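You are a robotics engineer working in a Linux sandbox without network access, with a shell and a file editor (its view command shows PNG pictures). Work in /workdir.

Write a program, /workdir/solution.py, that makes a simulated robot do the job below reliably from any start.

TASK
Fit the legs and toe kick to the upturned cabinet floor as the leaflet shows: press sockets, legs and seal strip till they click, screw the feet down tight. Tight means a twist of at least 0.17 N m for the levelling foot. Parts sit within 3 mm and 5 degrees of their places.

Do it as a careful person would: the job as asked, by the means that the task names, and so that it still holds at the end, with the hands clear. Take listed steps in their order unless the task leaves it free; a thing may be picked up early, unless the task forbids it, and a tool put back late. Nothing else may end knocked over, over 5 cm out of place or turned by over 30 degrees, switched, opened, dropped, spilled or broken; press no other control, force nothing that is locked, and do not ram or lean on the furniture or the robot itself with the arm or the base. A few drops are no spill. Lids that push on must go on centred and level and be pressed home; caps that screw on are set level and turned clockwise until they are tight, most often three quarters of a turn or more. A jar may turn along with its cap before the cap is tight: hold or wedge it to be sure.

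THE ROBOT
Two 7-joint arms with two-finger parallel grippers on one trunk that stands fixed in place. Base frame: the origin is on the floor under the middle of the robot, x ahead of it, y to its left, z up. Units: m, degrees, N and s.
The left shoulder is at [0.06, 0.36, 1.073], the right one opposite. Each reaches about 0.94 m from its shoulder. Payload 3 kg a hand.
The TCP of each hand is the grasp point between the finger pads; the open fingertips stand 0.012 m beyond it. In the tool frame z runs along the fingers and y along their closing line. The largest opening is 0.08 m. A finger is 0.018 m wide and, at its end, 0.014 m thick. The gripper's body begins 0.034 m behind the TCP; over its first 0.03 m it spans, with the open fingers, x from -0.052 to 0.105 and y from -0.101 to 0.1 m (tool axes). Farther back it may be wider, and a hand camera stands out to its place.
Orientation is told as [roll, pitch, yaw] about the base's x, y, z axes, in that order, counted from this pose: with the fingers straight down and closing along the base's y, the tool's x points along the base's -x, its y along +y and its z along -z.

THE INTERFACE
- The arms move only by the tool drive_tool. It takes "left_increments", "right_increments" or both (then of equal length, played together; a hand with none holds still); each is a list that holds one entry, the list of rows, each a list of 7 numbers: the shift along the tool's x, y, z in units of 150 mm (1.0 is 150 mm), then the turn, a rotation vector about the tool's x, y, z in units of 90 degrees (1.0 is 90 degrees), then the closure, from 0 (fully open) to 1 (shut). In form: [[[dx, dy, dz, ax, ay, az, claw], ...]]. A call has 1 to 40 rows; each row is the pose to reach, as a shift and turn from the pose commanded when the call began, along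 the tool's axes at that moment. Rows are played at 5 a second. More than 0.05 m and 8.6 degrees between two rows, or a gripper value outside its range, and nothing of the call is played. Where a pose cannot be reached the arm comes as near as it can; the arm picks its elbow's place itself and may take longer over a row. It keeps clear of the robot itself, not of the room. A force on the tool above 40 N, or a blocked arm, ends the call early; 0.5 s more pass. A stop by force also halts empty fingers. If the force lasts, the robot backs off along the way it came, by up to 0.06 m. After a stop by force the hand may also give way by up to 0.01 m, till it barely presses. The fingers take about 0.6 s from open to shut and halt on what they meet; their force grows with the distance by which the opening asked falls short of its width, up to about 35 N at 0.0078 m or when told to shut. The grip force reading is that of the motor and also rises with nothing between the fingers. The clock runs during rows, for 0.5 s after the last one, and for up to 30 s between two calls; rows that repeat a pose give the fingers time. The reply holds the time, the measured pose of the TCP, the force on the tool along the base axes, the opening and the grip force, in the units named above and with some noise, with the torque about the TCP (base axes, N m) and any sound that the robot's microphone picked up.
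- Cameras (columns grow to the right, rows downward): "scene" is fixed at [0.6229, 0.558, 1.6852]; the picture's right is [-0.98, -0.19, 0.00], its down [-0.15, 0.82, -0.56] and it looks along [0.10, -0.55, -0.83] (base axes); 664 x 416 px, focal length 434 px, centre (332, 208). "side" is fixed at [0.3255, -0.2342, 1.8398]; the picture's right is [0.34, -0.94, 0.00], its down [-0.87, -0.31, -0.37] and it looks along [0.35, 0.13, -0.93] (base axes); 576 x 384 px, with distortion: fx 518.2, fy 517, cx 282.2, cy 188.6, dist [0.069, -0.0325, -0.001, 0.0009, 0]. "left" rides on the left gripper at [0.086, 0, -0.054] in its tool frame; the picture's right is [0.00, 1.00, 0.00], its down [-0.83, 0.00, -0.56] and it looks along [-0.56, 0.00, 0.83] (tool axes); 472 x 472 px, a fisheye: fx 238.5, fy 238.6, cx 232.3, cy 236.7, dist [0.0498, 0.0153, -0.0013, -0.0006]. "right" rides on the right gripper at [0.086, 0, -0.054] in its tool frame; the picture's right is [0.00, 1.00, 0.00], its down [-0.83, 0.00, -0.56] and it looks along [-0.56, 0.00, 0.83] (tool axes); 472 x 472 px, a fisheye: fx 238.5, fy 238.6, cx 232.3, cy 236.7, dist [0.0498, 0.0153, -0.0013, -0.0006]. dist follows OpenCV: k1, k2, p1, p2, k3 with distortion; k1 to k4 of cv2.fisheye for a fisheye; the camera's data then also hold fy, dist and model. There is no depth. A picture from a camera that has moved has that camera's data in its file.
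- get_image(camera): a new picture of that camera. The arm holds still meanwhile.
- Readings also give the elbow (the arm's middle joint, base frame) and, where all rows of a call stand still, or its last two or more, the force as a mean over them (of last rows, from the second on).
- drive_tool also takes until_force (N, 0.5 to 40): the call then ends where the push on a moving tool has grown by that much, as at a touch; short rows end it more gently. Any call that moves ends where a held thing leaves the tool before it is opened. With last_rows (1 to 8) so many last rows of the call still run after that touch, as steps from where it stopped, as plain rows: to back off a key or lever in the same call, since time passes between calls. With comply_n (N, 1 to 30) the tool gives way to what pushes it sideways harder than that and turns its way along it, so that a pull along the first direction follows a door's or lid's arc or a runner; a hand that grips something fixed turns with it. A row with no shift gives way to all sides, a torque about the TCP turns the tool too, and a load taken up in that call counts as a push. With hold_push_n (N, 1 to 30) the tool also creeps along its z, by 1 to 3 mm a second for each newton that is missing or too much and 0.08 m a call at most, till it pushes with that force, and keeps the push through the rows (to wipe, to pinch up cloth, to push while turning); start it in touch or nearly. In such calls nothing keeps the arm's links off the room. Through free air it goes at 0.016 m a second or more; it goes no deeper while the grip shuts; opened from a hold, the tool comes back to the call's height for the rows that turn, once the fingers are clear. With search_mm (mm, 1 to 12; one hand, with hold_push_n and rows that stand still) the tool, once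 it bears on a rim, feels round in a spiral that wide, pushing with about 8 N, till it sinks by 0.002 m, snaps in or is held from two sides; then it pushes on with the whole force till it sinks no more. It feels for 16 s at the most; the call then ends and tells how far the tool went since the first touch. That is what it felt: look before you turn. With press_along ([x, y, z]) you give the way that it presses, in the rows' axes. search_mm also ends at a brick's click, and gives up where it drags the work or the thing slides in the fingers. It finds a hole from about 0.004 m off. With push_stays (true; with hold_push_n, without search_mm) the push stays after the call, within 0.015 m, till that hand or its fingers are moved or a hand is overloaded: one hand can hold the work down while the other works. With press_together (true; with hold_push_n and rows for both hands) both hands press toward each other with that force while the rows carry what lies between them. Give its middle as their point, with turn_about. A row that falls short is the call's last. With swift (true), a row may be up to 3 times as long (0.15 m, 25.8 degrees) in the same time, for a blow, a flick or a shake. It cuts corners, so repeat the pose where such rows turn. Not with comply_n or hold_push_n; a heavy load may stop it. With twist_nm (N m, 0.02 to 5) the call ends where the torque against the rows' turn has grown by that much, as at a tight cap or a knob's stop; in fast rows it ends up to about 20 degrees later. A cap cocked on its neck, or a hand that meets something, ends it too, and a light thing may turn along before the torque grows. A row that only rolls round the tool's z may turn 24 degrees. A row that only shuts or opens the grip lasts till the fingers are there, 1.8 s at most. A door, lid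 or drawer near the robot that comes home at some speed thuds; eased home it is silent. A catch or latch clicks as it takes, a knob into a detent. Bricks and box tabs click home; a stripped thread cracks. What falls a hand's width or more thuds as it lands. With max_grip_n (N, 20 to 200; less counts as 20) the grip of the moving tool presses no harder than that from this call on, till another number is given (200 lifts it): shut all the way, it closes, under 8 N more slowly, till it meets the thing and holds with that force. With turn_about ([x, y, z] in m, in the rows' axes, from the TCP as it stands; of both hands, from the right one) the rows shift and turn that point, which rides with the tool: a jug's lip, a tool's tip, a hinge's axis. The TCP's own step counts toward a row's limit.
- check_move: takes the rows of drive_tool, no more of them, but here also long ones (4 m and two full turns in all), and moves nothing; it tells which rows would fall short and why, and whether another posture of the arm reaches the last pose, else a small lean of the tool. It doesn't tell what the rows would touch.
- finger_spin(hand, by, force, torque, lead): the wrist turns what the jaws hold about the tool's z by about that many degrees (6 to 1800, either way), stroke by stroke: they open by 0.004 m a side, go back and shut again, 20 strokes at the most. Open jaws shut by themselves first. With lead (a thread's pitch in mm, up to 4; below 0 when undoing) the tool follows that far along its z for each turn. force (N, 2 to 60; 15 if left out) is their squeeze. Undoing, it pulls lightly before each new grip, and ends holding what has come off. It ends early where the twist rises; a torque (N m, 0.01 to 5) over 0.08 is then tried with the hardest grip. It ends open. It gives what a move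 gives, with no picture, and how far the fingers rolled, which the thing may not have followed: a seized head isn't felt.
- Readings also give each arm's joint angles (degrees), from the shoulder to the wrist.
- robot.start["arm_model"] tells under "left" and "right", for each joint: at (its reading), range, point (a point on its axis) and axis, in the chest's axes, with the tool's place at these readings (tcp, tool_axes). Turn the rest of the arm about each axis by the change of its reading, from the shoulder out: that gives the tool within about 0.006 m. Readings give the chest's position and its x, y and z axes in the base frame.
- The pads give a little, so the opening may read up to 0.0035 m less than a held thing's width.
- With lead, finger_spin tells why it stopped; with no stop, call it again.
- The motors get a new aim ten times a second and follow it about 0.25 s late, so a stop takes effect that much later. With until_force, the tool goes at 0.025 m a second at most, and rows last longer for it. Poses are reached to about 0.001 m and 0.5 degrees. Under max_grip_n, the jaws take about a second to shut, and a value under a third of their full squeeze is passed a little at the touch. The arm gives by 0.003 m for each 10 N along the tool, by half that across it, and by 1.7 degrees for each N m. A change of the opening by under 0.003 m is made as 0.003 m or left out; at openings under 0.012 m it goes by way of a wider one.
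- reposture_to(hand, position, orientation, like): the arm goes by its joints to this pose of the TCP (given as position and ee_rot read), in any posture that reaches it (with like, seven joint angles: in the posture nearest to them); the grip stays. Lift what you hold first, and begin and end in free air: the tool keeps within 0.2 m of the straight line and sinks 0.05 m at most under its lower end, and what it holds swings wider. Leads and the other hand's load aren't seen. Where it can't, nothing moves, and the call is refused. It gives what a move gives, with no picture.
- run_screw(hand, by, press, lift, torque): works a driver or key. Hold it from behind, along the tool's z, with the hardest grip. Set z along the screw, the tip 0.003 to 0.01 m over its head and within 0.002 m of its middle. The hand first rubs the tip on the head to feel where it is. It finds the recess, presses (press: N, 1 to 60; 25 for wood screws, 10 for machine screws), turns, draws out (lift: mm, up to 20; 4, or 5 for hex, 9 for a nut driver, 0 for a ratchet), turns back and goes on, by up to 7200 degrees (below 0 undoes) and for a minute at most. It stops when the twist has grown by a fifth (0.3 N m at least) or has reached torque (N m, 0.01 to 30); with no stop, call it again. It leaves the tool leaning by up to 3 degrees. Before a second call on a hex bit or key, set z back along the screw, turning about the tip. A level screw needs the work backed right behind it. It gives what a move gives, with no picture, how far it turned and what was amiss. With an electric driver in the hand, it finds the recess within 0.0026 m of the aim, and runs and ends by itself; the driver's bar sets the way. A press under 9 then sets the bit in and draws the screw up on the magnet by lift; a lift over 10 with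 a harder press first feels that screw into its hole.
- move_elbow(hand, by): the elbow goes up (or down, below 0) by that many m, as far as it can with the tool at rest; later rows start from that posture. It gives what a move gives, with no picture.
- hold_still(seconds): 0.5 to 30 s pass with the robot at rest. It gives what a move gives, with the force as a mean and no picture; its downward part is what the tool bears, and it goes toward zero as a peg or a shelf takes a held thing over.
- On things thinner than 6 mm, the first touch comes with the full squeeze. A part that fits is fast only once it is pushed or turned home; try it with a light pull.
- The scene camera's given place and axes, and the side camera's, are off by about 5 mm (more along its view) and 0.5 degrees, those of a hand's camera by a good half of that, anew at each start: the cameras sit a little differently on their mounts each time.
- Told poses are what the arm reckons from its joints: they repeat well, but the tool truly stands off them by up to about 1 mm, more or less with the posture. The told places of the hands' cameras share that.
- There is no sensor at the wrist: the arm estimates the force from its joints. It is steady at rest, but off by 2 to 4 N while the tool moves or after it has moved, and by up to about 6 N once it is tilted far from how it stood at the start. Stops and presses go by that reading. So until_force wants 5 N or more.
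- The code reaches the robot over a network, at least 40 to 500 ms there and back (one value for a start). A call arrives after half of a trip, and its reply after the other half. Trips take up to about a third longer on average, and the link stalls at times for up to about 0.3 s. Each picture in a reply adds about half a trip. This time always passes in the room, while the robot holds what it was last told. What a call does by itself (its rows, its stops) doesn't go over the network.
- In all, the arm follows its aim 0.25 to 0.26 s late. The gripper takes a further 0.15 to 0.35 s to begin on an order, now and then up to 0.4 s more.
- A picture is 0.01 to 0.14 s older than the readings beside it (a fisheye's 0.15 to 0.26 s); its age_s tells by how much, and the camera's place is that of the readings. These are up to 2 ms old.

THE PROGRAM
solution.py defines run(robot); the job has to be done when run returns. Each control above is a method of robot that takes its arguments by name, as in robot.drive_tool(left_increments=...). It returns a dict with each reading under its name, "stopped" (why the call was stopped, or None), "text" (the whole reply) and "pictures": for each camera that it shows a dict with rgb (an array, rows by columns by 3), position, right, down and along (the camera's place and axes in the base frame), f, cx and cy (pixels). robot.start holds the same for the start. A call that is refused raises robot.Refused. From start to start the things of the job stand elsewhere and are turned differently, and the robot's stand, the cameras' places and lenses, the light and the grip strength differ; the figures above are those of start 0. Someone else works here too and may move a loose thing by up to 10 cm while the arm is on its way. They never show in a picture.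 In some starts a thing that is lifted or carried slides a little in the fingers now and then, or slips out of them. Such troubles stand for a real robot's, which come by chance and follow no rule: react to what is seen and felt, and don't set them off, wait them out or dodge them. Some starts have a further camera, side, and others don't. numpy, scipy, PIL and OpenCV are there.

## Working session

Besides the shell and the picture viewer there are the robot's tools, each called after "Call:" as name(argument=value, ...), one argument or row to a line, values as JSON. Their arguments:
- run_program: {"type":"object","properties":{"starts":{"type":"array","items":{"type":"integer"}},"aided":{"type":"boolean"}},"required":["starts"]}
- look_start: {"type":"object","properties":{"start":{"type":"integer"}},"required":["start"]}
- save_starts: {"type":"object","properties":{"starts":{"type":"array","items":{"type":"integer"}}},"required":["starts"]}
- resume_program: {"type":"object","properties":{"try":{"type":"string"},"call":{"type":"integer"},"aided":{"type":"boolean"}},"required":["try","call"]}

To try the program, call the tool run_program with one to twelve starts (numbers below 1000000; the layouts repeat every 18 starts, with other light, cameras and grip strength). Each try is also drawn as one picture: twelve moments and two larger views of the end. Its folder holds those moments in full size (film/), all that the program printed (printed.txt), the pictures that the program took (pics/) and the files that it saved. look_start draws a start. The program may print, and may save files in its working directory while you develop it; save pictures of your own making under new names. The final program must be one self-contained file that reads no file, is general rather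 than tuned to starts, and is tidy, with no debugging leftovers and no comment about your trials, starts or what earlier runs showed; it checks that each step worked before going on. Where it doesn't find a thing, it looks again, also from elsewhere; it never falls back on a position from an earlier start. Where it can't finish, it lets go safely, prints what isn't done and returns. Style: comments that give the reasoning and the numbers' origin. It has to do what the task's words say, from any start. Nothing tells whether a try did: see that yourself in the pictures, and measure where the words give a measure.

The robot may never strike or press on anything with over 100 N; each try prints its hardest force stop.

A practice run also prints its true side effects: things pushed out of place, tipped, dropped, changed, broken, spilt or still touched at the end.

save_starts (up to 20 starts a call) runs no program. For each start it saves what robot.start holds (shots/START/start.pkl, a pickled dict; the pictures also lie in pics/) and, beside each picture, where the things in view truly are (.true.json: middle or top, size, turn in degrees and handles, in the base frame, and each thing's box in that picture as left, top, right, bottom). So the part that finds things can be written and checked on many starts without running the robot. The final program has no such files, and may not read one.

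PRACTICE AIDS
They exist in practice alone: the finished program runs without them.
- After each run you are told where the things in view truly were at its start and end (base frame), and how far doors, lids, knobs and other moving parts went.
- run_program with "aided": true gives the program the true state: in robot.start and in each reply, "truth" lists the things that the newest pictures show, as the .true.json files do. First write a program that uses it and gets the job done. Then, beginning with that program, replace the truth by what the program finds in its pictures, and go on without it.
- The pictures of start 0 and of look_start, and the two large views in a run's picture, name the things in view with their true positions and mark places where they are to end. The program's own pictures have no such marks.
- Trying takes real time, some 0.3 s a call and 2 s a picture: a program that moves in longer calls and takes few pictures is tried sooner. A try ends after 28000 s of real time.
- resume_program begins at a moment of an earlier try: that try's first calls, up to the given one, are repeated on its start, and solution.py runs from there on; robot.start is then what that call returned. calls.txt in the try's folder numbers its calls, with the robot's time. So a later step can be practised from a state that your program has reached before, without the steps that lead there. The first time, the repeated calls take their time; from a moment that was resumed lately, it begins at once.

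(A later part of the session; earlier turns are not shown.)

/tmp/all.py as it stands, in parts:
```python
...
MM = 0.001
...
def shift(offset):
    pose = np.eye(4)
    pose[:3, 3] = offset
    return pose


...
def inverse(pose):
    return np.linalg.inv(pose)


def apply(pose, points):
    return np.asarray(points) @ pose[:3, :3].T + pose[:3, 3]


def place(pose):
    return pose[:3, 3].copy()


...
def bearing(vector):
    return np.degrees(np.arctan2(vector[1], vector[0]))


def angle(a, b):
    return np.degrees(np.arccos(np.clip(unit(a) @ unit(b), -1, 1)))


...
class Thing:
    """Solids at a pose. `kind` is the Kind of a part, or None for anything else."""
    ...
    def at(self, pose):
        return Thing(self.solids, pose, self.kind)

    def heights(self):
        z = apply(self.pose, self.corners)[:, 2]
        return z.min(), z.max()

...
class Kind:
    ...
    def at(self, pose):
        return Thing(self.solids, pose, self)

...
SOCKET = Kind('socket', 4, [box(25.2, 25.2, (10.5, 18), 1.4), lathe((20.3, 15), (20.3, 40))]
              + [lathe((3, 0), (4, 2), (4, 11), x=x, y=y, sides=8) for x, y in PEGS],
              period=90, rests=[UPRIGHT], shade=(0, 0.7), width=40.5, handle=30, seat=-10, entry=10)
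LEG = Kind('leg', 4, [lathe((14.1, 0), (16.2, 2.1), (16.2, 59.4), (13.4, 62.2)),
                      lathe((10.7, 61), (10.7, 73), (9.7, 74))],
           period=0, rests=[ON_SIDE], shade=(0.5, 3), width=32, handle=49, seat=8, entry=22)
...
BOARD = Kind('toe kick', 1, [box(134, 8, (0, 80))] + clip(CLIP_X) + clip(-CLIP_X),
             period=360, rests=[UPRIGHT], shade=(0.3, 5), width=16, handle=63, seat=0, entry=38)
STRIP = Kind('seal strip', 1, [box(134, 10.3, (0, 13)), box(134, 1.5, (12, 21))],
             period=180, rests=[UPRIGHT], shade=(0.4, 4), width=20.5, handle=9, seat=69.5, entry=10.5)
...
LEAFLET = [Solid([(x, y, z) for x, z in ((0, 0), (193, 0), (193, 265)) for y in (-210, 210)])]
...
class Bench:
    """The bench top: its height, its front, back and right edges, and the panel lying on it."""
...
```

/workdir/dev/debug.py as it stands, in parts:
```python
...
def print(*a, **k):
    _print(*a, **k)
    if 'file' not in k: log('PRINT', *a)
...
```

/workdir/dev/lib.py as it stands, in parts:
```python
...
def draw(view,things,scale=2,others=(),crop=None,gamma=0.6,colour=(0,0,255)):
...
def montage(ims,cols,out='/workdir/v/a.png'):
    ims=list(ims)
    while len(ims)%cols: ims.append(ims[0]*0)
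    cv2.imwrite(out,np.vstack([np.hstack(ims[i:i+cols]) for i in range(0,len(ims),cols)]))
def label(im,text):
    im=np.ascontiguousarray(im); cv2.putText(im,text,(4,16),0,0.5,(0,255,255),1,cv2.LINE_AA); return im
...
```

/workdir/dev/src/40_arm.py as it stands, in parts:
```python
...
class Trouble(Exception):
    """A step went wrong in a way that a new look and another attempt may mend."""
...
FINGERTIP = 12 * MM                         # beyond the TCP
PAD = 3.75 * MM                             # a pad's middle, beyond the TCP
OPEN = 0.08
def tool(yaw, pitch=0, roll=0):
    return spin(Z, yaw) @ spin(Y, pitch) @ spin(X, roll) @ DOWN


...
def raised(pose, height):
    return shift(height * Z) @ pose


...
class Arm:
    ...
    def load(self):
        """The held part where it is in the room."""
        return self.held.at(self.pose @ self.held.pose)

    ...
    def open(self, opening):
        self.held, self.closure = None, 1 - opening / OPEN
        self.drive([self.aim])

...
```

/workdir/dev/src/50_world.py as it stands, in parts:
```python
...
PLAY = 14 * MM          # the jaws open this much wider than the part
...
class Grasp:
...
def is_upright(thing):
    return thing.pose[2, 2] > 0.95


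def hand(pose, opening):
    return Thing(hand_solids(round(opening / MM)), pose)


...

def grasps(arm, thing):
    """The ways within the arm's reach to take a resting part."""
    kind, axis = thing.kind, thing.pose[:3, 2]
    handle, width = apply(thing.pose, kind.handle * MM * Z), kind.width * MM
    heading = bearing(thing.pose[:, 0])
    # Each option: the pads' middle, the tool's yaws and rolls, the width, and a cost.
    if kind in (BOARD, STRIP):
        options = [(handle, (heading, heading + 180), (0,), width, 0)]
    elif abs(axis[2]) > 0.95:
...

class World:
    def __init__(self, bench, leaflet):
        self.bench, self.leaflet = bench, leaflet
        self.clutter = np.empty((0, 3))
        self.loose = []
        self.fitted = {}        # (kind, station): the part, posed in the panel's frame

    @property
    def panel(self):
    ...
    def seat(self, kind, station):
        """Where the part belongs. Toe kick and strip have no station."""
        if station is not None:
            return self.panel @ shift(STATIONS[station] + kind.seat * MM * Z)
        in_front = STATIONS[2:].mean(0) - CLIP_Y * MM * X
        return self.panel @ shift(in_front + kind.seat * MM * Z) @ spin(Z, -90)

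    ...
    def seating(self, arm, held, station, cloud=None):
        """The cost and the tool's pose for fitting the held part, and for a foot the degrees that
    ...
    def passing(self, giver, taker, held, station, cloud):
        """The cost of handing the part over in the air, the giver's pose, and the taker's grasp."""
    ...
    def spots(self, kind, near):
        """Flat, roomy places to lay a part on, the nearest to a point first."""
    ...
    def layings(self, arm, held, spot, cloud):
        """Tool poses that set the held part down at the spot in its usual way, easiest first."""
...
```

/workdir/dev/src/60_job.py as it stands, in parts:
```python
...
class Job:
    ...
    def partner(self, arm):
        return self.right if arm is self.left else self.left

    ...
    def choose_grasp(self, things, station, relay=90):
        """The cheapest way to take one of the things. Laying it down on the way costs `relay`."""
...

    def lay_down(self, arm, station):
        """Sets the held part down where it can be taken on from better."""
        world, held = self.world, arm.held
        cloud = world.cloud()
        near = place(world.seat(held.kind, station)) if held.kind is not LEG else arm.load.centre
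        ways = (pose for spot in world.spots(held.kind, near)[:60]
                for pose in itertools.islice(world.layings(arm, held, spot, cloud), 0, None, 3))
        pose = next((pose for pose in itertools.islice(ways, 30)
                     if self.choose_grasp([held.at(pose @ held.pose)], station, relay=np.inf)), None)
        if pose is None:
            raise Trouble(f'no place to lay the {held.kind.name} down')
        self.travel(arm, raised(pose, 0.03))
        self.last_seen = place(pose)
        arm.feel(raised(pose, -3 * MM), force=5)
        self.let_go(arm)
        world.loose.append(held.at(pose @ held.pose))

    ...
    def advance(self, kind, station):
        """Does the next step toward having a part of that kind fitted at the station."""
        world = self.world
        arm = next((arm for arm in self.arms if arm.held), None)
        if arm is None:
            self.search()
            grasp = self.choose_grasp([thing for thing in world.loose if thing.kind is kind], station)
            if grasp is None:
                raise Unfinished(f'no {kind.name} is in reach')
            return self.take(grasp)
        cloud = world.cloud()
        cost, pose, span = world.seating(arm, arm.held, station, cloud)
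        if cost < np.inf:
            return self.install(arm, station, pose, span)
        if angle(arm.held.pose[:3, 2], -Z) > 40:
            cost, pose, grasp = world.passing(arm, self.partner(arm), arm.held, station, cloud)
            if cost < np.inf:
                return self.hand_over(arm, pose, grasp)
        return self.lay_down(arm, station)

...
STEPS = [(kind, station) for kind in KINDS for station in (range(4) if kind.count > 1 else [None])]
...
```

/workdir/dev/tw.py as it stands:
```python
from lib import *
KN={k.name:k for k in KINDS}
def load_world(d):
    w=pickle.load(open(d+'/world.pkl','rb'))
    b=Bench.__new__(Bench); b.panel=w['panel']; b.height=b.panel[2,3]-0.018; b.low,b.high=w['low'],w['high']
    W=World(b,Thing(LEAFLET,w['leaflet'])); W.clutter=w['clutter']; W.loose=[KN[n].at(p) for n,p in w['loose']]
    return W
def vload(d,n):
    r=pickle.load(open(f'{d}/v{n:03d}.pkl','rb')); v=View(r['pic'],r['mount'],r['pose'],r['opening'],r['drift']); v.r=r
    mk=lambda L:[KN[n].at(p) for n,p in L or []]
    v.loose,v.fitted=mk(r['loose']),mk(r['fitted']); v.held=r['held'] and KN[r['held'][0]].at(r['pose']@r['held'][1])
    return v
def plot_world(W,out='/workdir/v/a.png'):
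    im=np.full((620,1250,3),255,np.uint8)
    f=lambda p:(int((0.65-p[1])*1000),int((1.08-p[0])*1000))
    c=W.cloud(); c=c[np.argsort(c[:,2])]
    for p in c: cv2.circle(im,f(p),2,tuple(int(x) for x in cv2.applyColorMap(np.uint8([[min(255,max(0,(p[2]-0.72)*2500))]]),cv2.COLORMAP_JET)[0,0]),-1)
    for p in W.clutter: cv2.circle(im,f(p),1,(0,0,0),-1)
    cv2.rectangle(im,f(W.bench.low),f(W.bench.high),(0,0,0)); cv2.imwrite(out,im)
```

```bash
cd /workdir/dev; ./L 021 49 | grep -v "> check_hold\|> set_on\|> choose" | cut -c1-175
```

```text
[  55  117.2]   fit check_hold [20] 1 step [ 0.6   0.84  0.   -0.32 -0.16 -0.44] spread [0.19 0.15 0.27 0.5  0.59 0.37] seen 0.58 sup 0.89
[  55  117.2] < check_hold None 0.0s [ 5.72  0.99 33.31] axis [-0.17 -0.   -0.99]
[  55  117.2] > install left 0 [774.19   7.02 763.1 ] lean [-5.25 -8.33] yaw -30.8 0
[  57  120.0]   fit check_hold [21] 1 step [-0.49 -0.09 -0.44  0.03  0.28  0.08] spread [0.19 0.15 0.26 0.51 0.58 0.41] seen 0.58 sup 0.94
[  57  120.0] < check_hold None 0.0s [ 5.39  0.88 32.85] axis [-0.18 -0.   -0.98]
[  57  120.0]   fit sight_seat [21] 16 step [ 0.18  0.53 -0.17  0.    0.    0.21] spread [0.09 0.16 0.17 0.   0.   0.08] seen 0.51 sup 0.99
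[  58  123.5] < set_on [774.08   7.84 762.42] lean [-5.33 -8.6 ] yaw -30.5 0.2s z 764.7
[  58  123.5] > press_home left [774.08   7.84 762.42] lean [-5.33 -8.6 ] yaw -30.5
[  63  131.8] > check_fitted left socket 0
[  64  131.8]   fit sight_seat [22] 16 step [ 0.02  0.16 -0.03  0.    0.   -0.13] spread [0.16 0.36 0.34 0.   0.   0.15] seen 0.41 sup 0.96
[  64  131.8]   fit check_fitted [22] 1 step [ 0.26  0.37 -0.49 -0.49  0.19  0.06] spread [0.31 0.25 0.36 0.54 0.6  0.46] seen 1.00 sup 0.96
[  64  131.8] < choose_grasp Grasp(right socket [709.84 122.51 741.3 ] [709.31 122.14 754.99] lean [ 5.76 -8.18] yaw 35.1 cost 33) 0.4s 
[  64  131.8] > take Grasp(right socket [709.84 122.51 741.3 ] [709.31 122.14 754.99] lean [ 5.76 -8.18] yaw 35.1 cost 33)
[  72  147.7]   fit check_hold [24] 1 step [ 0.18 -1.73 -0.52  0.39 -0.74 -0.17] spread [0.21 0.15 0.26 0.47 0.54 0.39] seen 0.59 sup 0.89
[  72  147.7] < check_hold None 0.0s [ 4.96 -1.97 32.84] axis [-0.16  0.01 -0.99]
[  72  147.7] > install right 1 [ 771.84 -181.74  762.52] lean [ 8.19 -4.34] yaw 59.5 0
[  74  150.9]   fit check_hold [25] 1 step [-2.46  0.24  2.08  0.71 -1.37  1.4 ] spread [0.25 0.2  0.34 0.57 0.65 0.53] seen 0.58 sup 0.85
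[  74  150.9] < check_hold None 0.0s [ 1.77 -2.03 35.  ] axis [-0.14  0.02 -0.99]
[  74  150.9]   fit sight_seat [25] 13 step [-0.39 -0.02 -0.97  0.    0.   -0.12] spread [0.14 0.25 0.2  0.   0.   0.13] seen 0.44 sup 0.90
[  76  152.1]   fit check_hold [26] 1 step [ 0.19 -0.05  0.13  0.25 -0.18  0.3 ] spread [0.23 0.21 0.31 0.56 0.64 0.5 ] seen 0.58 sup 0.84
[  76  152.1] < check_hold None 0.0s [ 1.85 -2.22 35.13] axis [-0.13  0.02 -0.99]
[  76  152.1]   fit sight_seat [26] 13 step [0.22 0.46 0.28 0.   0.   0.15] spread [0.14 0.22 0.19 0.   0.   0.12] seen 0.45 sup 0.90
[  78  160.0] < set_on [ 771.02 -183.62  764.68] lean [ 7.32 -2.72] yaw 61.5 0.4s z 764.3
[  78  160.0] > press_home right [ 771.02 -183.62  764.68] lean [ 7.32 -2.72] yaw 61.5
[  82  166.7] > check_fitted right socket 1
[  83  166.7]   fit sight_seat [27] 13 step [-1.    0.27  0.04  0.    0.   -0.05] spread [0.37 0.51 0.39 0.   0.   0.18] seen 0.40 sup 0.77
[  83  166.7]   fit check_fitted [27] 1 step [ 0.66  0.09  0.29 -0.6   0.61  0.74] spread [0.23 0.32 0.33 0.6  0.5  0.45] seen 1.00 sup 0.97
[  83  166.7] < choose_grasp Grasp(left socket [783.99 341.15 741.3 ] [783.99 341.15 755.05] lean [0. 0.] yaw -13.6 cost 1) 0.3s 
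[  83  166.7] > take Grasp(left socket [783.99 341.15 741.3 ] [783.99 341.15 755.05] lean [0. 0.] yaw -13.6 cost 1)
[  91  180.7]   fit check_hold [29] 1 step [-2.11  1.33  2.24 -0.45 -0.65  0.  ] spread [0.24 0.25 0.3  0.72 0.86 0.65] seen 0.60 sup 0.76
[  91  180.7] < check_hold None 0.0s [-2.49  1.59 35.98] axis [ 0.01 -0.01 -1.  ]
[  91  180.7] > install left 2 [642.89  10.19 765.32] lean [0.51 0.59] yaw -75.3 0
[  93  184.1]   fit check_hold [30] 1 step [ 0.5   1.    0.87 -0.4  -4.26 -1.05] spread [0.27 0.28 0.3  0.78 1.06 0.67] seen 0.65 sup 0.83
[  93  184.1] < check_hold None 0.0s [-4.63  2.91 36.56] axis [ 0.09 -0.02 -1.  ]
[  93  184.1]   fit sight_seat [30] 10 step [-0.29  0.48 -0.47  0.    0.    0.21] spread [0.24 0.3  0.22 0.   0.   0.13] seen 0.52 sup 0.92
[  95  185.3]   fit check_hold [31] 1 step [ 0.38 -0.01 -0.6   0.1   0.58 -0.13] spread [0.26 0.26 0.27 0.74 0.94 0.64] seen 0.66 sup 0.81
[  95  185.3] < check_hold None 0.0s [-3.88  2.85 36.  ] axis [ 0.08 -0.01 -1.  ]
[  95  185.3]   fit sight_seat [31] 10 step [ 0.39 -1.37  0.65  0.    0.    0.32] spread [0.24 0.27 0.23 0.   0.   0.14] seen 0.46 sup 0.91
[  96  188.3] < set_on [642.52   7.69 766.18] lean [4.   1.81] yaw -76.2 0.3s z 773.5
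[  96  188.3] > press_home left [642.52   7.69 766.18] lean [4.   1.81] yaw -76.2
[ 101  196.6] > check_fitted left socket 2
[ 102  196.6]   fit sight_seat [32] 10 step [-0.02 -0.24 -0.03  0.    0.    0.11] spread [0.43 0.56 0.35 0.   0.   0.24] seen 0.44 sup 0.86
[ 102  196.6]   fit check_fitted [32] 1 step [-0.55 -0.    0.56 -0.07 -0.28  0.29] spread [0.23 0.31 0.45 0.83 0.56 0.47] seen 1.00 sup 0.98
[ 109  206.6] < choose_grasp Grasp(left socket [927.75 326.35 741.3 ] [925.61 326.13 756.29] lean [  3.47 -34.83] yaw -174.3 cost 146) 0.1s 
[ 109  206.6] > take Grasp(left socket [927.75 326.35 741.3 ] [925.61 326.13 756.29] lean [  3.47 -34.83] yaw -174.3 cost 146)
[ 116  222.0]   fit check_hold [37] 1 step [ 0.05  0.89 -0.45 -0.12  0.31 -0.02] spread [0.5  0.18 0.21 0.49 0.86 0.66] seen 0.57 sup 1.00
[ 116  222.0] < check_hold None 0.0s [-18.1    0.96  29.54] axis [ 0.57 -0.   -0.82]
[ 116  222.0] > lay_down left 3
[ 116  222.0] < choose_grasp Grasp(right socket [ 673.11 -121.76  759.3 ] [ 673.11 -121.76  773.05] lean [0. 0.] yaw 45.0 cost 0) 0.4s 
[ 120  233.5] < choose_grasp Grasp(right socket [ 673.11 -121.76  759.3 ] [ 673.11 -121.76  773.05] lean [0. 0.] yaw 45.0 cost 0) 0.4s 
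[ 120  233.5] > take Grasp(right socket [ 673.11 -121.76  759.3 ] [ 673.11 -121.76  773.05] lean [0. 0.] yaw 45.0 cost 0)
[ 128  249.5]   fit check_hold [39] 1 step [ 0.49 -0.83 -0.44  0.12 -0.1  -1.34] spread [0.19 0.18 0.27 0.63 0.71 0.43] seen 0.57 sup 0.89
[ 128  249.5] < check_hold None 0.0s [ 0.43 -0.9  33.31] axis [ 0.  0. -1.]
[ 128  249.5] > install right 3 [ 643.08 -180.65  762.61] lean [-0.02  0.16] yaw 58.3 0
[ 130  251.4]   fit check_hold [40] 1 step [-0.58 -0.08  0.56 -0.38  0.43 -0.16] spread [0.18 0.18 0.25 0.61 0.75 0.43] seen 0.57 sup 0.99
[ 130  251.4] < check_hold None 0.0s [ 0.09 -0.77 33.87] axis [-0.01 -0.   -1.  ]
[ 130  251.4]   fit sight_seat [40] 7 step [-0.62 -0.94 -0.51  0.    0.    0.01] spread [0.22 0.24 0.26 0.   0.   0.13] seen 0.33 sup 0.84
[ 131  254.6] < set_on [ 642.08 -182.04  762.66] lean [ 0.15 -0.39] yaw 58.2 0.1s z 764.3
[ 131  254.6] > press_home right [ 642.08 -182.04  762.66] lean [ 0.15 -0.39] yaw 58.2
[ 135  261.8] > check_fitted right socket 3
[ 136  261.8]   fit sight_seat [41] 7 step [-1.   -0.43 -0.21  0.    0.   -0.01] spread [0.63 0.5  0.38 0.   0.   0.2 ] seen 0.37 sup 0.86
[ 136  261.8]   fit check_fitted [41] 1 step [ 0.22 -0.22 -0.18  0.04 -0.13  0.1 ] spread [0.21 0.28 0.34 0.66 0.55 0.41] seen 1.00 sup 1.00
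[ 136  261.8] < choose_grasp Grasp(left leg [707.7  284.08 737.5 ] [710.44 304.9  741.25] lean [0. 0.] yaw -97.5 cost 27) 3.4s 
[ 136  261.8] > take Grasp(left leg [707.7  284.08 737.5 ] [710.44 304.9  741.25] lean [0. 0.] yaw -97.5 cost 27)
[ 144  279.0]   fit check_hold [43] 1 step [-2.33  1.08  1.18 -0.15  1.42  1.62] spread [0.71 0.18 0.9  0.99 2.71 0.66] seen 0.36 sup 0.79
[ 144  279.0] < check_hold None 0.0s [13.75  1.55  4.53] axis [-1.   -0.03  0.02]
[ 144  279.0] > hand_over left [686.95  -7.86 854.79] lean [-50.71   0.  ] yaw -88.4 Grasp(right leg [688.11 -26.76 869.3 ] [688.11 -37.49 880.77] lean [50.71  0.  ] yaw 90.0 
[ 146  282.2]   fit check_hold [44] 1 step [ 0.64 -0.12 -0.79  0.02  3.47  0.66] spread [0.73 0.17 0.99 0.99 1.5  0.34] seen 0.37 sup 0.94
[ 146  282.2] < check_hold None 0.0s [14.62  1.59  2.9 ] axis [-1.   -0.04  0.09]
[ 150  288.8]   fit hand_over [45] 1 step [-0.77  0.13  1.16 -2.94  1.21  1.05] spread [0.16 0.98 0.17 1.02 1.24 1.6 ] seen 0.78 sup 0.74
[ 157  300.2]   fit check_hold [46] 1 step [-3.35  0.34  1.01 -0.49  3.02  0.24] spread [1.03 0.17 0.42 0.45 1.54 1.77] seen 0.54 sup 0.72
[ 157  300.2] < check_hold None 0.0s [ 7.88  0.82 52.49] axis [-0.23 -0.01 -0.97]
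[ 157  300.2] > install right 0 [772.87   3.97 800.23] lean [10.97 -7.03] yaw 59.7 0
[ 159  303.0]   fit check_hold [47] 1 step [-0.17 -1.01  0.4   0.55  1.56  0.09] spread [1.12 0.18 0.42 0.49 1.73 1.74] seen 0.56 sup 0.87
[ 159  303.0] < check_hold None 0.0s [ 9.14 -0.67 52.67] axis [-0.25 -0.   -0.97]
[ 159  303.0]   fit sight_seat [47] 4 step [-1.49 -0.38 -0.24  0.    0.   -0.5 ] spread [0.14 0.22 0.26 0.   0.   0.11] seen 0.36 sup 0.77
[ 161  304.2]   fit check_hold [48] 1 step [ 0.56  0.1   0.04 -0.18 -0.66  0.23] spread [1.03 0.16 0.38 0.47 1.54 1.76] seen 0.58 sup 0.85
[ 161  304.2] < check_hold None 0.0s [ 9.09 -0.37 52.81] axis [-0.24 -0.   -0.97]
[ 161  304.2]   fit sight_seat [48] 4 step [-1.76  0.29 -0.26  0.    0.   -0.53] spread [0.17 0.24 0.31 0.   0.   0.1 ] seen 0.38 sup 0.71
[ 162  308.9] < set_on [770.42   4.97 800.49] lean [11.85 -7.3 ] yaw 59.4 0.2s z 802.5
[ 162  308.9] > press_home right [770.42   4.97 800.49] lean [11.85 -7.3 ] yaw 59.4
[ 166  315.8] > check_fitted right leg 0
[ 167  315.8]   fit sight_seat [49] 4 step [-1.56 -0.02 -0.2   0.    0.   -0.46] spread [0.18 0.29 0.36 0.   0.   0.12] seen 0.45 sup 0.72
[ 167  315.8]   fit check_fitted [49] 1 step [-0.07  0.06  0.17 -0.22 -0.21  0.  ] spread [0.38 0.45 0.51 0.73 0.52 0.  ] seen 0.63 sup 0.91
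[ 167  315.8] < choose_grasp Grasp(left leg [812.78 248.02 737.5 ] [832.14 241.74 741.19] lean [-3.09 -9.51] yaw 162.0 cost 35) 2.4s 
[ 167  315.8] > take Grasp(left leg [812.78 248.02 737.5 ] [832.14 241.74 741.19] lean [-3.09 -9.51] yaw 162.0 cost 35)
[ 177  337.4]   fit check_hold [51] 1 step [-0.09  0.73 -0.24 -0.16  1.04  1.15] spread [0.78 0.17 0.73 0.99 2.71 0.75] seen 0.30 sup 0.77
[ 177  337.4] < check_hold None 0.0s [15.78  1.07  6.  ] axis [-0.99 -0.02 -0.16]
[ 177  337.4] > hand_over left [687.36 -10.83 856.  ] lean [-40.52   0.  ] yaw -88.8 Grasp(right leg [688.11 -26.76 869.3 ] [688.11 -37.   881.27] lean [40.52 -0.  ] yaw 90.2 
[ 179  342.4]   fit check_hold [52] 1 step [-1.08  0.17  0.13 -0.04 -0.46  0.14] spread [0.86 0.18 0.9  0.99 2.79 0.75] seen 0.26 sup 0.89
[ 179  342.4] < check_hold None 0.0s [14.65  1.28  6.26] axis [-0.99 -0.02 -0.16]
[ 183  348.7]   fit hand_over [53] 1 step [-2.1   0.86  0.09  0.01  0.71  0.61] spread [0.15 0.96 0.22 0.66 1.31 1.52] seen 0.76 sup 0.86
[ 190  360.4]   fit check_hold [54] 1 step [-1.06  0.07  0.05  0.01  0.64  0.08] spread [0.73 0.09 0.31 0.16 0.86 1.94] seen 0.54 sup 0.87
[ 190  360.4] < check_hold None 0.0s [-0.47  0.06 52.8 ] axis [-0.01  0.   -1.  ]
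[ 190  360.4] > install right 1 [ 773.05 -183.23  800.09] lean [ 0.56 -0.31] yaw 59.8 0
[ 192  363.3]   fit check_hold [55] 1 step [ 1.05 -0.47  0.37  0.35 -0.1   0.09] spread [0.72 0.09 0.31 0.17 0.83 1.93] seen 0.59 sup 0.88
[ 192  363.3] < check_hold None 0.0s [ 0.49 -0.74 53.16] axis [-0.01  0.01 -1.  ]
[ 192  363.3]   fit sight_seat [55] 5 step [-1.14 -0.27  0.15  0.    0.    0.07] spread [0.12 0.18 0.2  0.   0.   0.09] seen 0.62 sup 0.84
[ 193  367.6] < set_on [ 772.03 -182.36  800.62] lean [0.65 0.04] yaw 59.8 0.1s z 801.7
[ 193  367.6] > press_home right [ 772.03 -182.36  800.62] lean [0.65 0.04] yaw 59.8
[ 197  374.4] > check_fitted right leg 1
[ 198  374.4]   fit sight_seat [56] 5 step [-0.8  -0.32  0.04  0.    0.    0.01] spread [0.13 0.22 0.26 0.   0.   0.1 ] seen 0.59 sup 0.84
[ 198  374.4]   fit check_fitted [56] 1 step [-0.03  0.05  0.73 -0.15  0.16  0.  ] spread [0.39 0.43 0.81 0.71 0.5  0.  ] seen 0.63 sup 0.78
[ 198  374.4] < choose_grasp Grasp(right leg [607.85 232.56 737.5 ] [611.2  211.5  741.24] lean [4.94 0.79] yaw 99.1 cost 30) 1.5s 
[ 198  374.4] > take Grasp(right leg [607.85 232.56 737.5 ] [611.2  211.5  741.24] lean [4.94 0.79] yaw 99.1 cost 30)
[ 204  385.6] PRINT Trouble: the leg slipped out of the right hand.
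[ 204  385.6] > back_off
[ 213  400.1] < choose_grasp Grasp(right leg [639.44 237.99 737.5 ] [646.5  217.52 742.83] lean [12.82 -5.89] yaw 109.9 cost 57) 6.2s 
[ 213  400.1] > take Grasp(right leg [639.44 237.99 737.5 ] [646.5  217.52 742.83] lean [12.82 -5.89] yaw 109.9 cost 57)
[ 221  424.4]   fit check_hold [62] 1 step [-1.63  0.43  0.31 -0.12  0.21 -0.25] spread [0.66 0.16 0.78 0.97 0.73 0.34] seen 0.57 sup 0.94
[ 221  424.4] < check_hold None 0.0s [14.42  0.17  2.91] axis [-0.98  0.03  0.17]
[ 221  424.4] > hand_over right [ 688.79 -168.09  858.44] lean [50.03  0.  ] yaw 88.0 Grasp(left leg [ 688.11 -146.76  869.3 ] [ 688.11 -134.69  879.42] lean [-50.03  -0.  ] y
[ 223  427.9]   fit check_hold [63] 1 step [-2.03 -0.14  0.4   0.02 -0.24  0.48] spread [1.03 0.29 1.19 0.98 1.01 0.46] seen 0.51 sup 0.94
[ 223  427.9] < check_hold None 0.0s [12.38  0.14  3.37] axis [-0.99  0.03  0.17]
[ 227  434.7]   fit hand_over [64] 1 step [ 2.07  0.17 -0.8  -1.81  0.19 -0.23] spread [0.14 1.12 0.24 0.76 1.58 1.25] seen 0.74 sup 0.75
[ 234  446.1]   fit check_hold [65] 1 step [-1.58  1.02  1.98  0.24  1.13 -0.3 ] spread [0.75 0.1  0.41 0.15 0.88 1.93] seen 0.54 sup 0.97
[ 234  446.1] < check_hold None 0.0s [-0.54  0.79 54.72] axis [-0.02  0.   -1.  ]
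[ 234  446.1] > install left 2 [643.17   9.69 802.  ] lean [-0.98 -0.61] yaw -70.6 0
[ 236  449.2]   fit check_hold [66] 1 step [ 1.71 -0.22 -1.27 -0.01 -0.48 -0.07] spread [1.06 0.14 0.55 0.22 1.12 1.94] seen 0.54 sup 0.82
[ 236  449.2] < check_hold None 0.0s [ 0.71  0.59 53.45] axis [-0.01  0.   -1.  ]
[ 236  449.2]   fit sight_seat [66] 6 step [-1.32 -0.9   0.28  0.    0.    0.18] spread [0.16 0.23 0.26 0.   0.   0.11] seen 0.43 sup 0.93
[ 237  453.8] < set_on [642.64   7.24 801.03] lean [-0.54 -0.44] yaw -70.5 0.2s z 803.1
[ 237  453.8] > press_home left [642.64   7.24 801.03] lean [-0.54 -0.44] yaw -70.5
[ 241  461.0] > check_fitted left leg 2
[ 242  461.0]   fit sight_seat [67] 6 step [-0.83 -1.36  0.36  0.    0.    0.18] spread [0.19 0.22 0.28 0.   0.   0.09] seen 0.54 sup 0.88
[ 242  461.0]   fit check_fitted [67] 1 step [-0.03 -0.01 -0.4   0.15 -0.06  0.  ] spread [0.38 0.45 0.82 0.73 0.46 0.  ] seen 0.59 sup 0.80
[ 242  461.0] PRINT Stopped: no leg is in reach.
[ 243  464.7] END cpu 63.285664498
```

View /workdir/runs/021_start0/film.png

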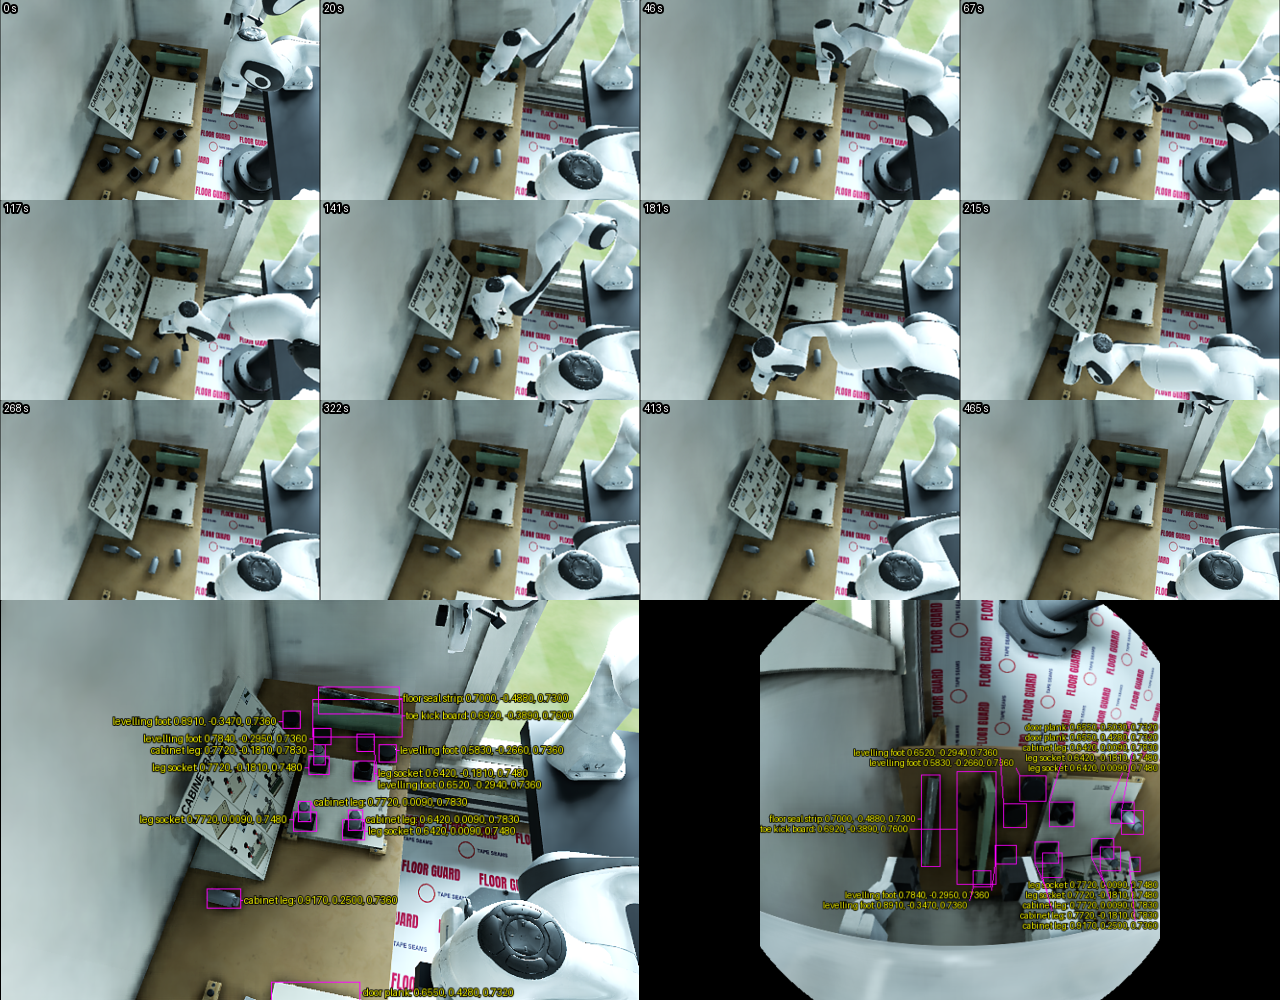

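```bash
cd /workdir/dev; ./C 021 201 205 | grep " \. "; ./C 021 96 101 | grep " \. "; cat > t11.py <<'EOF'
from tw import *
d=glob.glob('../runs/'+sys.argv[1]+'*')[0]; ims=[]
crop=int(os.environ.get('CROP',400)); sc=float(os.environ.get('SC',2))
for n in map(int,sys.argv[3:]):
    v=vload(d,n); th=([v.held] if v.held else []) if os.environ.get('HELD','1')=='1' else []
    if os.environ.get('ALL'): th+=v.loose+v.fitted
    ims.append(label(draw(v,th,sc,crop=crop if not os.environ.get('ALL') else None,gamma=float(os.environ.get('G',0.5))),str(n)))
montage(ims,int(sys.argv[2]))
EOF
python3 t11.py 021 3 24 25 29 30 39 40
```

```text
[ 201 380.4] . r 2 [611.7 205.6 787. ] [0.1, -4.9, 99.3] F [-1.5, 0.4, -0.1] T [-0.22, -0.33, 0.28] o 0.046 0.1 J [ 52 68 -13 55 19 57 -62] 
[ 202 383.0] . r 10 {'until_force': 7} [610.7 210.2 741. ] [0.2, -4.9, 99.3] F [-1.6, 3.2, 1.1] T [-0.46, -0.2, 0.14] o 0.046 0.0 J [ 51 75 -12 48 19 56 -61] 
[ 203 384.4] . r 2 {'max_grip_n': 200} [610.7 210.3 741.2] [0.1, -4.9, 99.3] F [-1.6, 3.2, 1.1] T [-0.45, -0.21, 0.13] o 0.0304 35.3 J [ 51 75 -12 48 19 56 -61] 
[ 204 385.6] . r 4 [611.1 209.7 775.6] [0.1, -4.9, 99.3] F [-1.7, 1.3, -0.6] T [-0.06, -0.16, 0.03] o 0.0 24.3 J [ 52 70 -12 52 18 57 -62] STOP  4 (right hand): the held thing left the tool; the commanded pose is now the measured 
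[ 205 386.8] . r 1 [611.2 209.7 775.6] [0.1, -4.9, 99.3] F [-1.7, 1.4, -0.5] T [-0.06, -0.16, 0.03] o 0.0495 0.0 J [ 52 70 -12 52 18 57 -62] 
[ 96 188.3] . l 12 {'until_force': 6} [643.4 8.6 772.6] [-0.6, 4.3, -76.4] F [-1.4, 0.4, 1.5] T [-0.17, -0.21, -0.05] o 0.041 34.7 J [ 27 49 6 90 -10 45 -39] STOP  11 (left hand): touch
[ 97 190.8] . l 10 {'hold_push_n': 30} [644.2 9.1 771.8] [-0.6, 3.4, -76.5] F [-1.4, 2.7, 31.0] T [-0.38, 0.24, -0.08] o 0.041 34.7 J [ 26 49 6 91 -9 44 -39] 
[ 98 192.0] . l 3 [642.1 9.6 759.7] [0.0, 4.2, -76.5] F [3.3, -1.6, 11.5] T [0.32, -0.09, 0.12] o 0.041 35.4 J [ 27 50 5 91 -10 43 -38] {'heard': 'snap'} 
[ 99 193.6] . l 5 {'hold_push_n': 2} [642.1 9.6 759.7] [-0.1, 4.2, -76.5] F [4.4, -2.4, 0.9] T [0.19, -0.2, 0.09] o 0.041 34.7 J [ 27 50 5 91 -10 43 -38] 
[ 100 195.0] . l 1 [642.1 9.5 759.7] [-0.1, 4.2, -76.5] F [-1.2, -0.7, 1.4] T [0.13, 0.02, 0.07] o 0.055 0.0 J [ 27 50 5 91 -10 43 -38] 
[ 101 196.6] . l 5 [641.6 5.8 818.6] [-0.6, 4.3, -76.5] F [-0.9, -0.7, 0.5] T [-0.05, -0.07, 0.03] o 0.055 0.0 J [ 26 44 6 92 -9 48 -39] 
```

View /workdir/v/a.png

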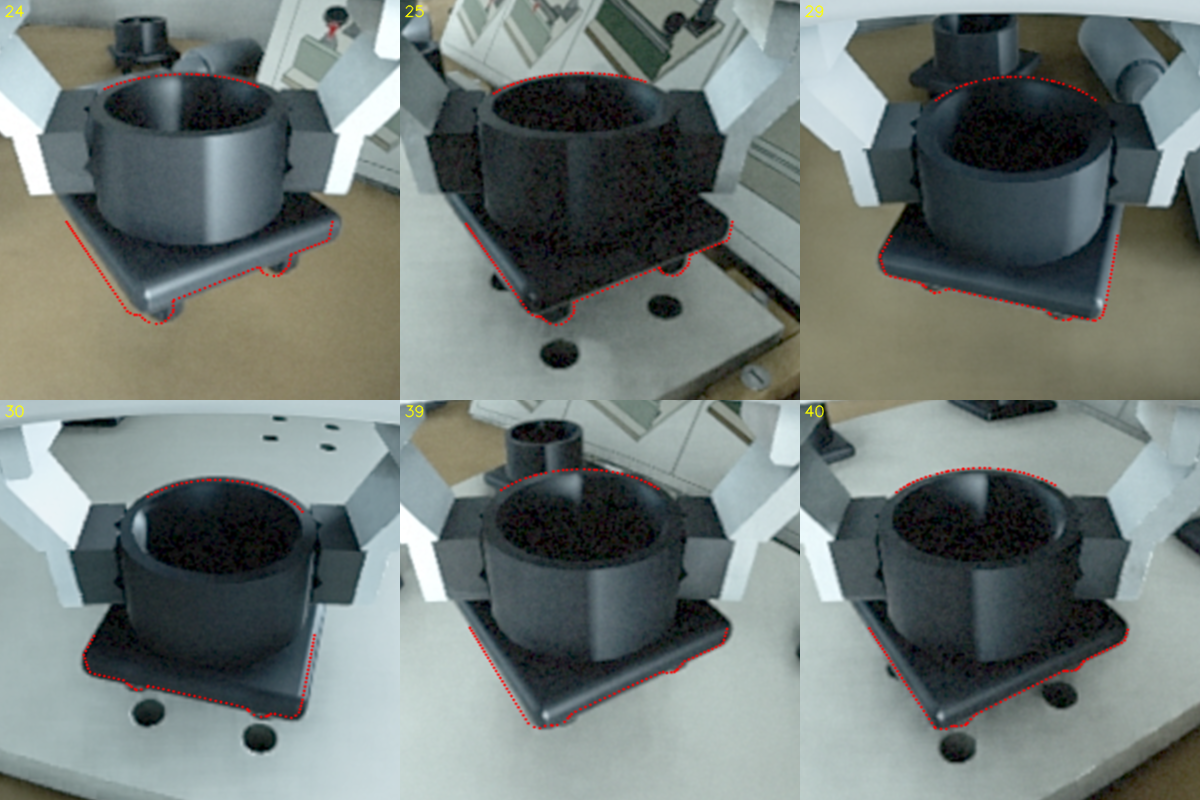

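```bash
cd /workdir/dev; python3 - <<'EOF'
import json,glob
seen={}
for s in range(18):
    for f in glob.glob(f'../shots/{s}/pics/*.true.json'):
        d=json.load(open(f)); d=d if isinstance(d,list) else d.get('things',d)
        for t in d:
            if t['name'] not in seen: seen[t['name']]=1; print(s,{k:v for k,v in t.items() if k!='box'})
EOF
python3 -c "
import pickle,numpy as np; w=pickle.load(open('../runs/021_start0/world.pkl','rb')); print(w['leaflet'][:3,3],w['panel'][:3,3],w['mounts'])"
```

```text
0 {'name': 'toe kick board', 'centre': [0.692, -0.389, 0.76], 'size': [0.268, 0.066, 0.08], 'yaw': 180.0, 'tilt': 0, 'foot_top_z': [0.72, 0.8]}
0 {'name': 'leg socket', 'centre': [0.612, 0.118, 0.74], 'size': [0.052, 0.052, 0.04], 'yaw': 137.0, 'tilt': 0, 'foot_top_z': [0.72, 0.76]}
0 {'name': 'cabinet leg', 'centre': [0.706, 0.285, 0.736], 'size': [0.032, 0.032, 0.074], 'yaw': -97.0, 'tilt': 90, 'foot_top_z': [0.72, 0.752]}
0 {'name': 'levelling foot', 'centre': [0.583, -0.266, 0.736], 'size': [0.051, 0.051, 0.032], 'yaw': -176.0, 'tilt': 0, 'foot_top_z': [0.72, 0.752]}
0 {'name': 'floor seal strip', 'centre': [0.7, -0.488, 0.73], 'size': [0.268, 0.021, 0.021], 'yaw': 171.0, 'tilt': 0, 'foot_top_z': [0.72, 0.741]}
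0 {'name': 'cabinet floor panel', 'centre': [0.688, -0.085, 0.729], 'size': [0.268, 0.25, 0.018], 'yaw': -90.0, 'tilt': 0, 'foot_top_z': [0.72, 0.738]}
2 {'name': 'cabinet leg leaflet', 'centre': [0.93, -0.039, 0.853], 'size': [0.42, 0.193, 0.265], 'yaw': -90.0, 'tilt': 0, 'foot_top_z': [0.72, 0.985]}
3 {'name': 'door plank', 'centre': [0.655, 0.428, 0.732], 'size': [0.194, 0.044, 0.006], 'yaw': 0.0, 'tilt': 0, 'foot_top_z': [0.729, 0.735]}
[ 0.84113989 -0.02663744  0.7213    ] [ 0.68810833 -0.0867638   0.7393    ] [array([ 0.00171086,  0.00346746, -0.00593425, -0.03551173, -0.28552148,
        0.04203631]), array([-0.00093393,  0.00092852, -0.00205997,  0.27007269, -0.06650788,
        0.35398398])]
```

```bash
cd /workdir/dev; python3 - <<'EOF'
p='src/50_world.py'; s=open(p).read()
a=s.index("def grasps(arm, thing):"); b=s.index("class World:")
s=s[:a]+'''def grips(thing):
    """Where a resting part can be gripped: the pads' middle, the tool's yaws and rolls, the
    width between the pads, and a cost."""
    kind, axis = thing.kind, thing.pose[:3, 2]
    handle, width = apply(thing.pose, kind.handle * MM * Z), kind.width * MM
    heading = bearing(thing.pose[:, 0])
    if kind in (BOARD, STRIP):
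        return [(handle, (heading, heading + 180), (0,), width, 0)]
    if abs(axis[2]) > 0.95:
        return [(handle, heading + np.arange(0, 360, 15), (0,), width, 0)]
    across = bearing(axis) + np.array([0, 180])
    if kind is not LEG:
        return [(handle, across, (0,), width, 0)]
    # A leg is best taken near its plain end, which leaves room for the other hand. One that lies
    # awkwardly is taken endwise, or askew so that the jaws turn it as they shut.
    options = [(apply(thing.pose, 16 * MM * Z), across, (0, -10, 10), width, 0),
               (thing.centre, across + 90, (0,), 74 * MM, 70)]
    options += [(apply(thing.pose, along * MM * Z), across, (0, -10, 10), width, 10) for along in (31, 46)]
    return options + [(apply(thing.pose, 31 * MM * Z), across + skew, (0,), width + abs(skew) * 0.6 * MM,
                       30 + abs(skew)) for skew in (-15, 15, -30, 30, -45, 45)]


def grasps(arm, thing):
    """The ways within the arm's reach to take a resting part."""
    # The fingertips must stay off the ground, and off a socket's plate.
    floor = thing.heights()[0] + (20 * MM if thing.kind is SOCKET and is_upright(thing) else 2 * MM)
    for point, yaws, rolls, width, cost in grips(thing):
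        tips = [(x, y * (min(width + PLAY, OPEN) / 2 + 14 * MM), FINGERTIP)
                for x in (-9 * MM, 9 * MM) for y in (-1, 1)]
        for yaw, roll, pitch in itertools.product(yaws, rolls, range(-45, 46, 5)):
            pose = shift(point) @ tool(yaw, pitch, roll) @ shift(-PAD * Z)
            lift = max(floor - apply(pose, tips)[:, 2].min(), 0)
            pose = raised(pose, lift)
            strain = arm.strain(pose)
            if lift < 6 * MM and strain < np.inf:
                yield Grasp(arm, thing, thing.at(inverse(pose) @ thing.pose), width,
                            cost + abs(pitch) + 2 * abs(roll) + strain + lift / MM)


'''+s[b:]
open(p,'w').write(s)
p='src/60_job.py'; s=open(p).read()
s=s.replace('''    def lay_down(self, arm, station):
        """Sets the held part down where it can be taken on from better."""
        world, held = self.world, arm.held
        cloud = world.cloud()
        near = place(world.seat(held.kind, station)) if held.kind is not LEG else arm.load.centre
        ways = (pose for spot in world.spots(held.kind, near)[:60]
                for pose in itertools.islice(world.layings(arm, held, spot, cloud), 0, None, 3))
        pose = next((pose for pose in itertools.islice(ways, 30)
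                     if self.choose_grasp([held.at(pose @ held.pose)], station, relay=np.inf)), None)
        if pose is None:
            raise Trouble(f'no place to lay the {held.kind.name} down')
''','''    def choose_laying(self, arm, station):
        """A tool pose that sets the held part down where it can be taken on from better."""
        world, held = self.world, arm.held
        cloud = world.cloud()
        near = place(world.seat(held.kind, station)) if held.kind is not LEG else place(world.panel) + 0.25 * Y
        ways = (pose for spot in world.spots(held.kind, near)[:60]
                for pose in itertools.islice(world.layings(arm, held, spot, cloud), 0, None, 3))
        for pose in itertools.islice(ways, 30):
            if self.choose_grasp([held.at(pose @ held.pose)], station, relay=np.inf):
                return pose
        raise Trouble(f'no place to lay the {held.kind.name} down')

    def lay_down(self, arm, pose):
        world, held = self.world, arm.held
''')
s=s.replace("return self.lay_down(arm, station)","return self.lay_down(arm, self.choose_laying(arm, station))")
open(p,'w').write(s)
EOF
cat > tp.py <<'EOF'
from tw import *
import time
W0=pickle.load(open('../runs/021_start0/world.pkl','rb'))
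def truth(s):
    T={}
    for f in glob.glob(f'../shots/{s}/pics/*.true.json'):
        d=json.load(open(f)); d=d if isinstance(d,list) else d.get('things',d)
        for t in d: T[t['name'],tuple(t['centre'])]=t
    return list(T.values())
class R: start=pickle.load(open('../shots/0/start.pkl','rb'))
def make(s):
    T=truth(s); P=[t for t in T if 'panel' in t['name']][0]; off=np.array(P['centre'])-[0.688,-0.085,0.729]
    b=Bench.__new__(Bench); b.panel=shift(np.array(P['centre'])+[0,0,0.009]); b.height=0.72; b.low=np.array([0.51,-0.543])+off[:2]; b.high=np.array([1.035,0.61])+off[:2]
    lf=[t for t in T if 'leaflet' in t['name']]; lp=np.array(lf[0]['centre'])-[0.0965,0,0.133] if lf else np.array([0.838,-0.03,0.72])+off
    W=World(b,Thing(LEAFLET,shift(lp))); W.clutter=W0['clutter']+off; W.loose=[x for x in map(from_truth,T) if x]
    J=Job(R); J.world=W; return J
def plan(J,kind,station):
    W=J.world; out=''
    for _ in range(4):
        g=J.choose_grasp([t for t in W.loose if t.kind is kind],station)
        if g is None:
            out+=f' NOGRASP {[t.centre for t in W.loose if t.kind is kind]}'; W.loose=[t for t in W.loose if t.kind is not kind]; return out
        W.loose.remove(g.thing); arm=g.arm; arm.held=g.held; arm.readings[arm.name+'_opening']=g.width; cloud=W.cloud()
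        out+=f'{arm.name[0]}{angle(g.pose[:3,2],-Z):.0f}'+('' if abs(g.width-kind.width*MM)<1e-4 else f'w{g.width*1000:.0f}')
        c,pose,span=W.seating(arm,arm.held,station,cloud)
        if c<np.inf: return out+f':{c:.0f}'+(f'/{span}' if span else '')
        if angle(arm.held.pose[:3,2],-Z)>40:
            c,pose,g2=W.passing(arm,J.partner(arm),arm.held,station,cloud)
            if c<np.inf: return out+f'>{angle(g2.held.pose[:3,2],-Z):.0f}:{c:.0f}'
        try: pose=J.choose_laying(arm,station)
        except Trouble: return out+' NOLAY'
        W.loose.append(arm.held.at(pose@arm.held.pose)); out+='~'
    return out+' LOOP'
if __name__=='__main__':
  for s in map(int,sys.argv[1:]):
    J=make(s); W=J.world; t=time.time(); out=[]
    for kind,station in STEPS:
        if any(x.kind is kind for x in W.loose): out.append(plan(J,kind,station))
        else: out.append('-')
        W.fitted[kind,station]=kind.at(inverse(W.panel)@W.seat(kind,station))
    print(s,f'{time.time()-t:.0f}s',' '.join(out[:4]),'|',' '.join(out[4:8]),'|',out[8],'|',' '.join(out[9:13]),'|',out[13],flush=True)
EOF
export OMP_NUM_THREADS=1 OPENBLAS_NUM_THREADS=1; (python3 tp.py 0 1 2 3 4 5 6 7 8 > /tmp/p1.txt 2>&1 &) ; sleep 3; timeout 560 python3 tp.py 9 10 11 12 13 14 15 16 17 > /tmp/p2.txt 2>&1; sleep 20; cat /tmp/p1.txt /tmp/p2.txt
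```

```text
0 17s l10:16 r10:12 l0:0 l35~r0:0 | l0>15:16 l5>0:1 r5>0:1 l46~l0>0:1 | r0:1 | r5:30/105 r0:9/255 r5:15/240 r20:36/225 | r0:10
1 12s l10:16 r0:0 l0:0 l10:15 | l0>15:16 l0>0:1 l0>0:1  NOGRASP [array([0.93, 0.25, 0.74])] | r0:1 | r5:30/105 r0:9/255 r0:9/240 r15:27/240 | r0:10
2 16s l10:16 r20:27 l0:0 l10:15 | l0>15:16 l0>0:1 l0>0:1 l10>0:1 | r0:1 | r5:30/105 r0:9/255 r0:9/240 r0:9/255 | r0:10
3 11s l10:16 r5:5 l0:0 l10:15 | r0>10:11 l0>0:1 l10>0:1  NOGRASP [array([0.93, 0.37, 0.74])] | r0:1 | r5:30/105 r0:9/255 r0:9/240 r20:36/225 | r0:10
Traceback (most recent call last):
  File "/workdir/dev/tp.py", line 36, in <module>
    J=make(s); W=J.world; t=time.time(); out=[]
  File "/workdir/dev/tp.py", line 12, in make
    T=truth(s); P=[t for t in T if 'panel' in t['name']][0]; off=np.array(P['centre'])-[0.688,-0.085,0.729]
                  ~~~~~~~~~~~~~~~~~~~~~~~~~~~~~~~~~~~~~~^^^
IndexError: list index out of range
9 13s l10:16 r0:0 l0:0 l10:16 | l0>15:16 l0>0:1 l0>0:1 l0>0:1 | r0:1 | r5:30/105 r0:9/255 r0:9/240 r15:27/240 | r0:10
10 42s l10:16 r0:0 l0:0 l10:15 | r0>10:11 l35>15:28 l10~r10>0:1  NOGRASP [array([0.93, 0.23, 0.74])] | r0:1 | r5:30/105 r0:9/255 r0:9/240 r25:42/225 | r0:10
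11 41s l10:16 r0:0 l0:0 l10:15 | l0>15:16 l10>0:1 l0~r10>0:1  NOGRASP [array([0.93, 0.26, 0.74])] | r0:1 | r5:30/105 r0:9/255 r0:9/240  NOGRASP [array([ 0.92, -0.32,  0.74])] | r0:10
12 11s l10:16 r0:1 l0:0  NOGRASP [array([0.9 , 0.23, 0.74])] | l0>15:16 l0>0:1 l0>0:1 l0>0:1 | r0:1 | r5:30/105 r0:9/255 r0:9/240 r30:58/120 | r0:10
13 11s l10:16 r0:0 l0:0 r0:0 | r0>10:11 l0>0:1 l0>0:1  NOGRASP [array([0.94, 0.29, 0.74])] | r0:1 | r5:30/105 r0:9/255 r0:9/240 r15:27/240 | r0:10
14 11s l10:16 r0:0 l0:0 l10:15 | r0>10:11 l0>0:1 r0>0:1 l35w74>25:27 | r0:1 | r5:30/105 r0:9/255 r0:9/240 r30:58/120 | r0:10
15 51s l10:16 r0:1 l0:0 r5:5 | l0>15:16 l0>0:1 l0~r10>0:1 l25~r10>10:12 | r0:1 | r5:30/105 r0:9/255 r0:9/240 r5:15/255 | r0:10
16 20s l10:16 r0:0 l0:0 l10:15 | r0>10:11 l0>0:1 l0>0:1 l22>0:1 | r0:1 | r5:30/105 r0:9/255 r0:9/240 r25:42/225 | r0:10
Traceback (most recent call last):
  File "/workdir/dev/tp.py", line 36, in <module>
    J=make(s); W=J.world; t=time.time(); out=[]
  File "/workdir/dev/tp.py", line 12, in make
    T=truth(s); P=[t for t in T if 'panel' in t['name']][0]; off=np.array(P['centre'])-[0.688,-0.085,0.729]
                  ~~~~~~~~~~~~~~~~~~~~~~~~~~~~~~~~~~~~~~^^^
IndexError: list index out of range
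```

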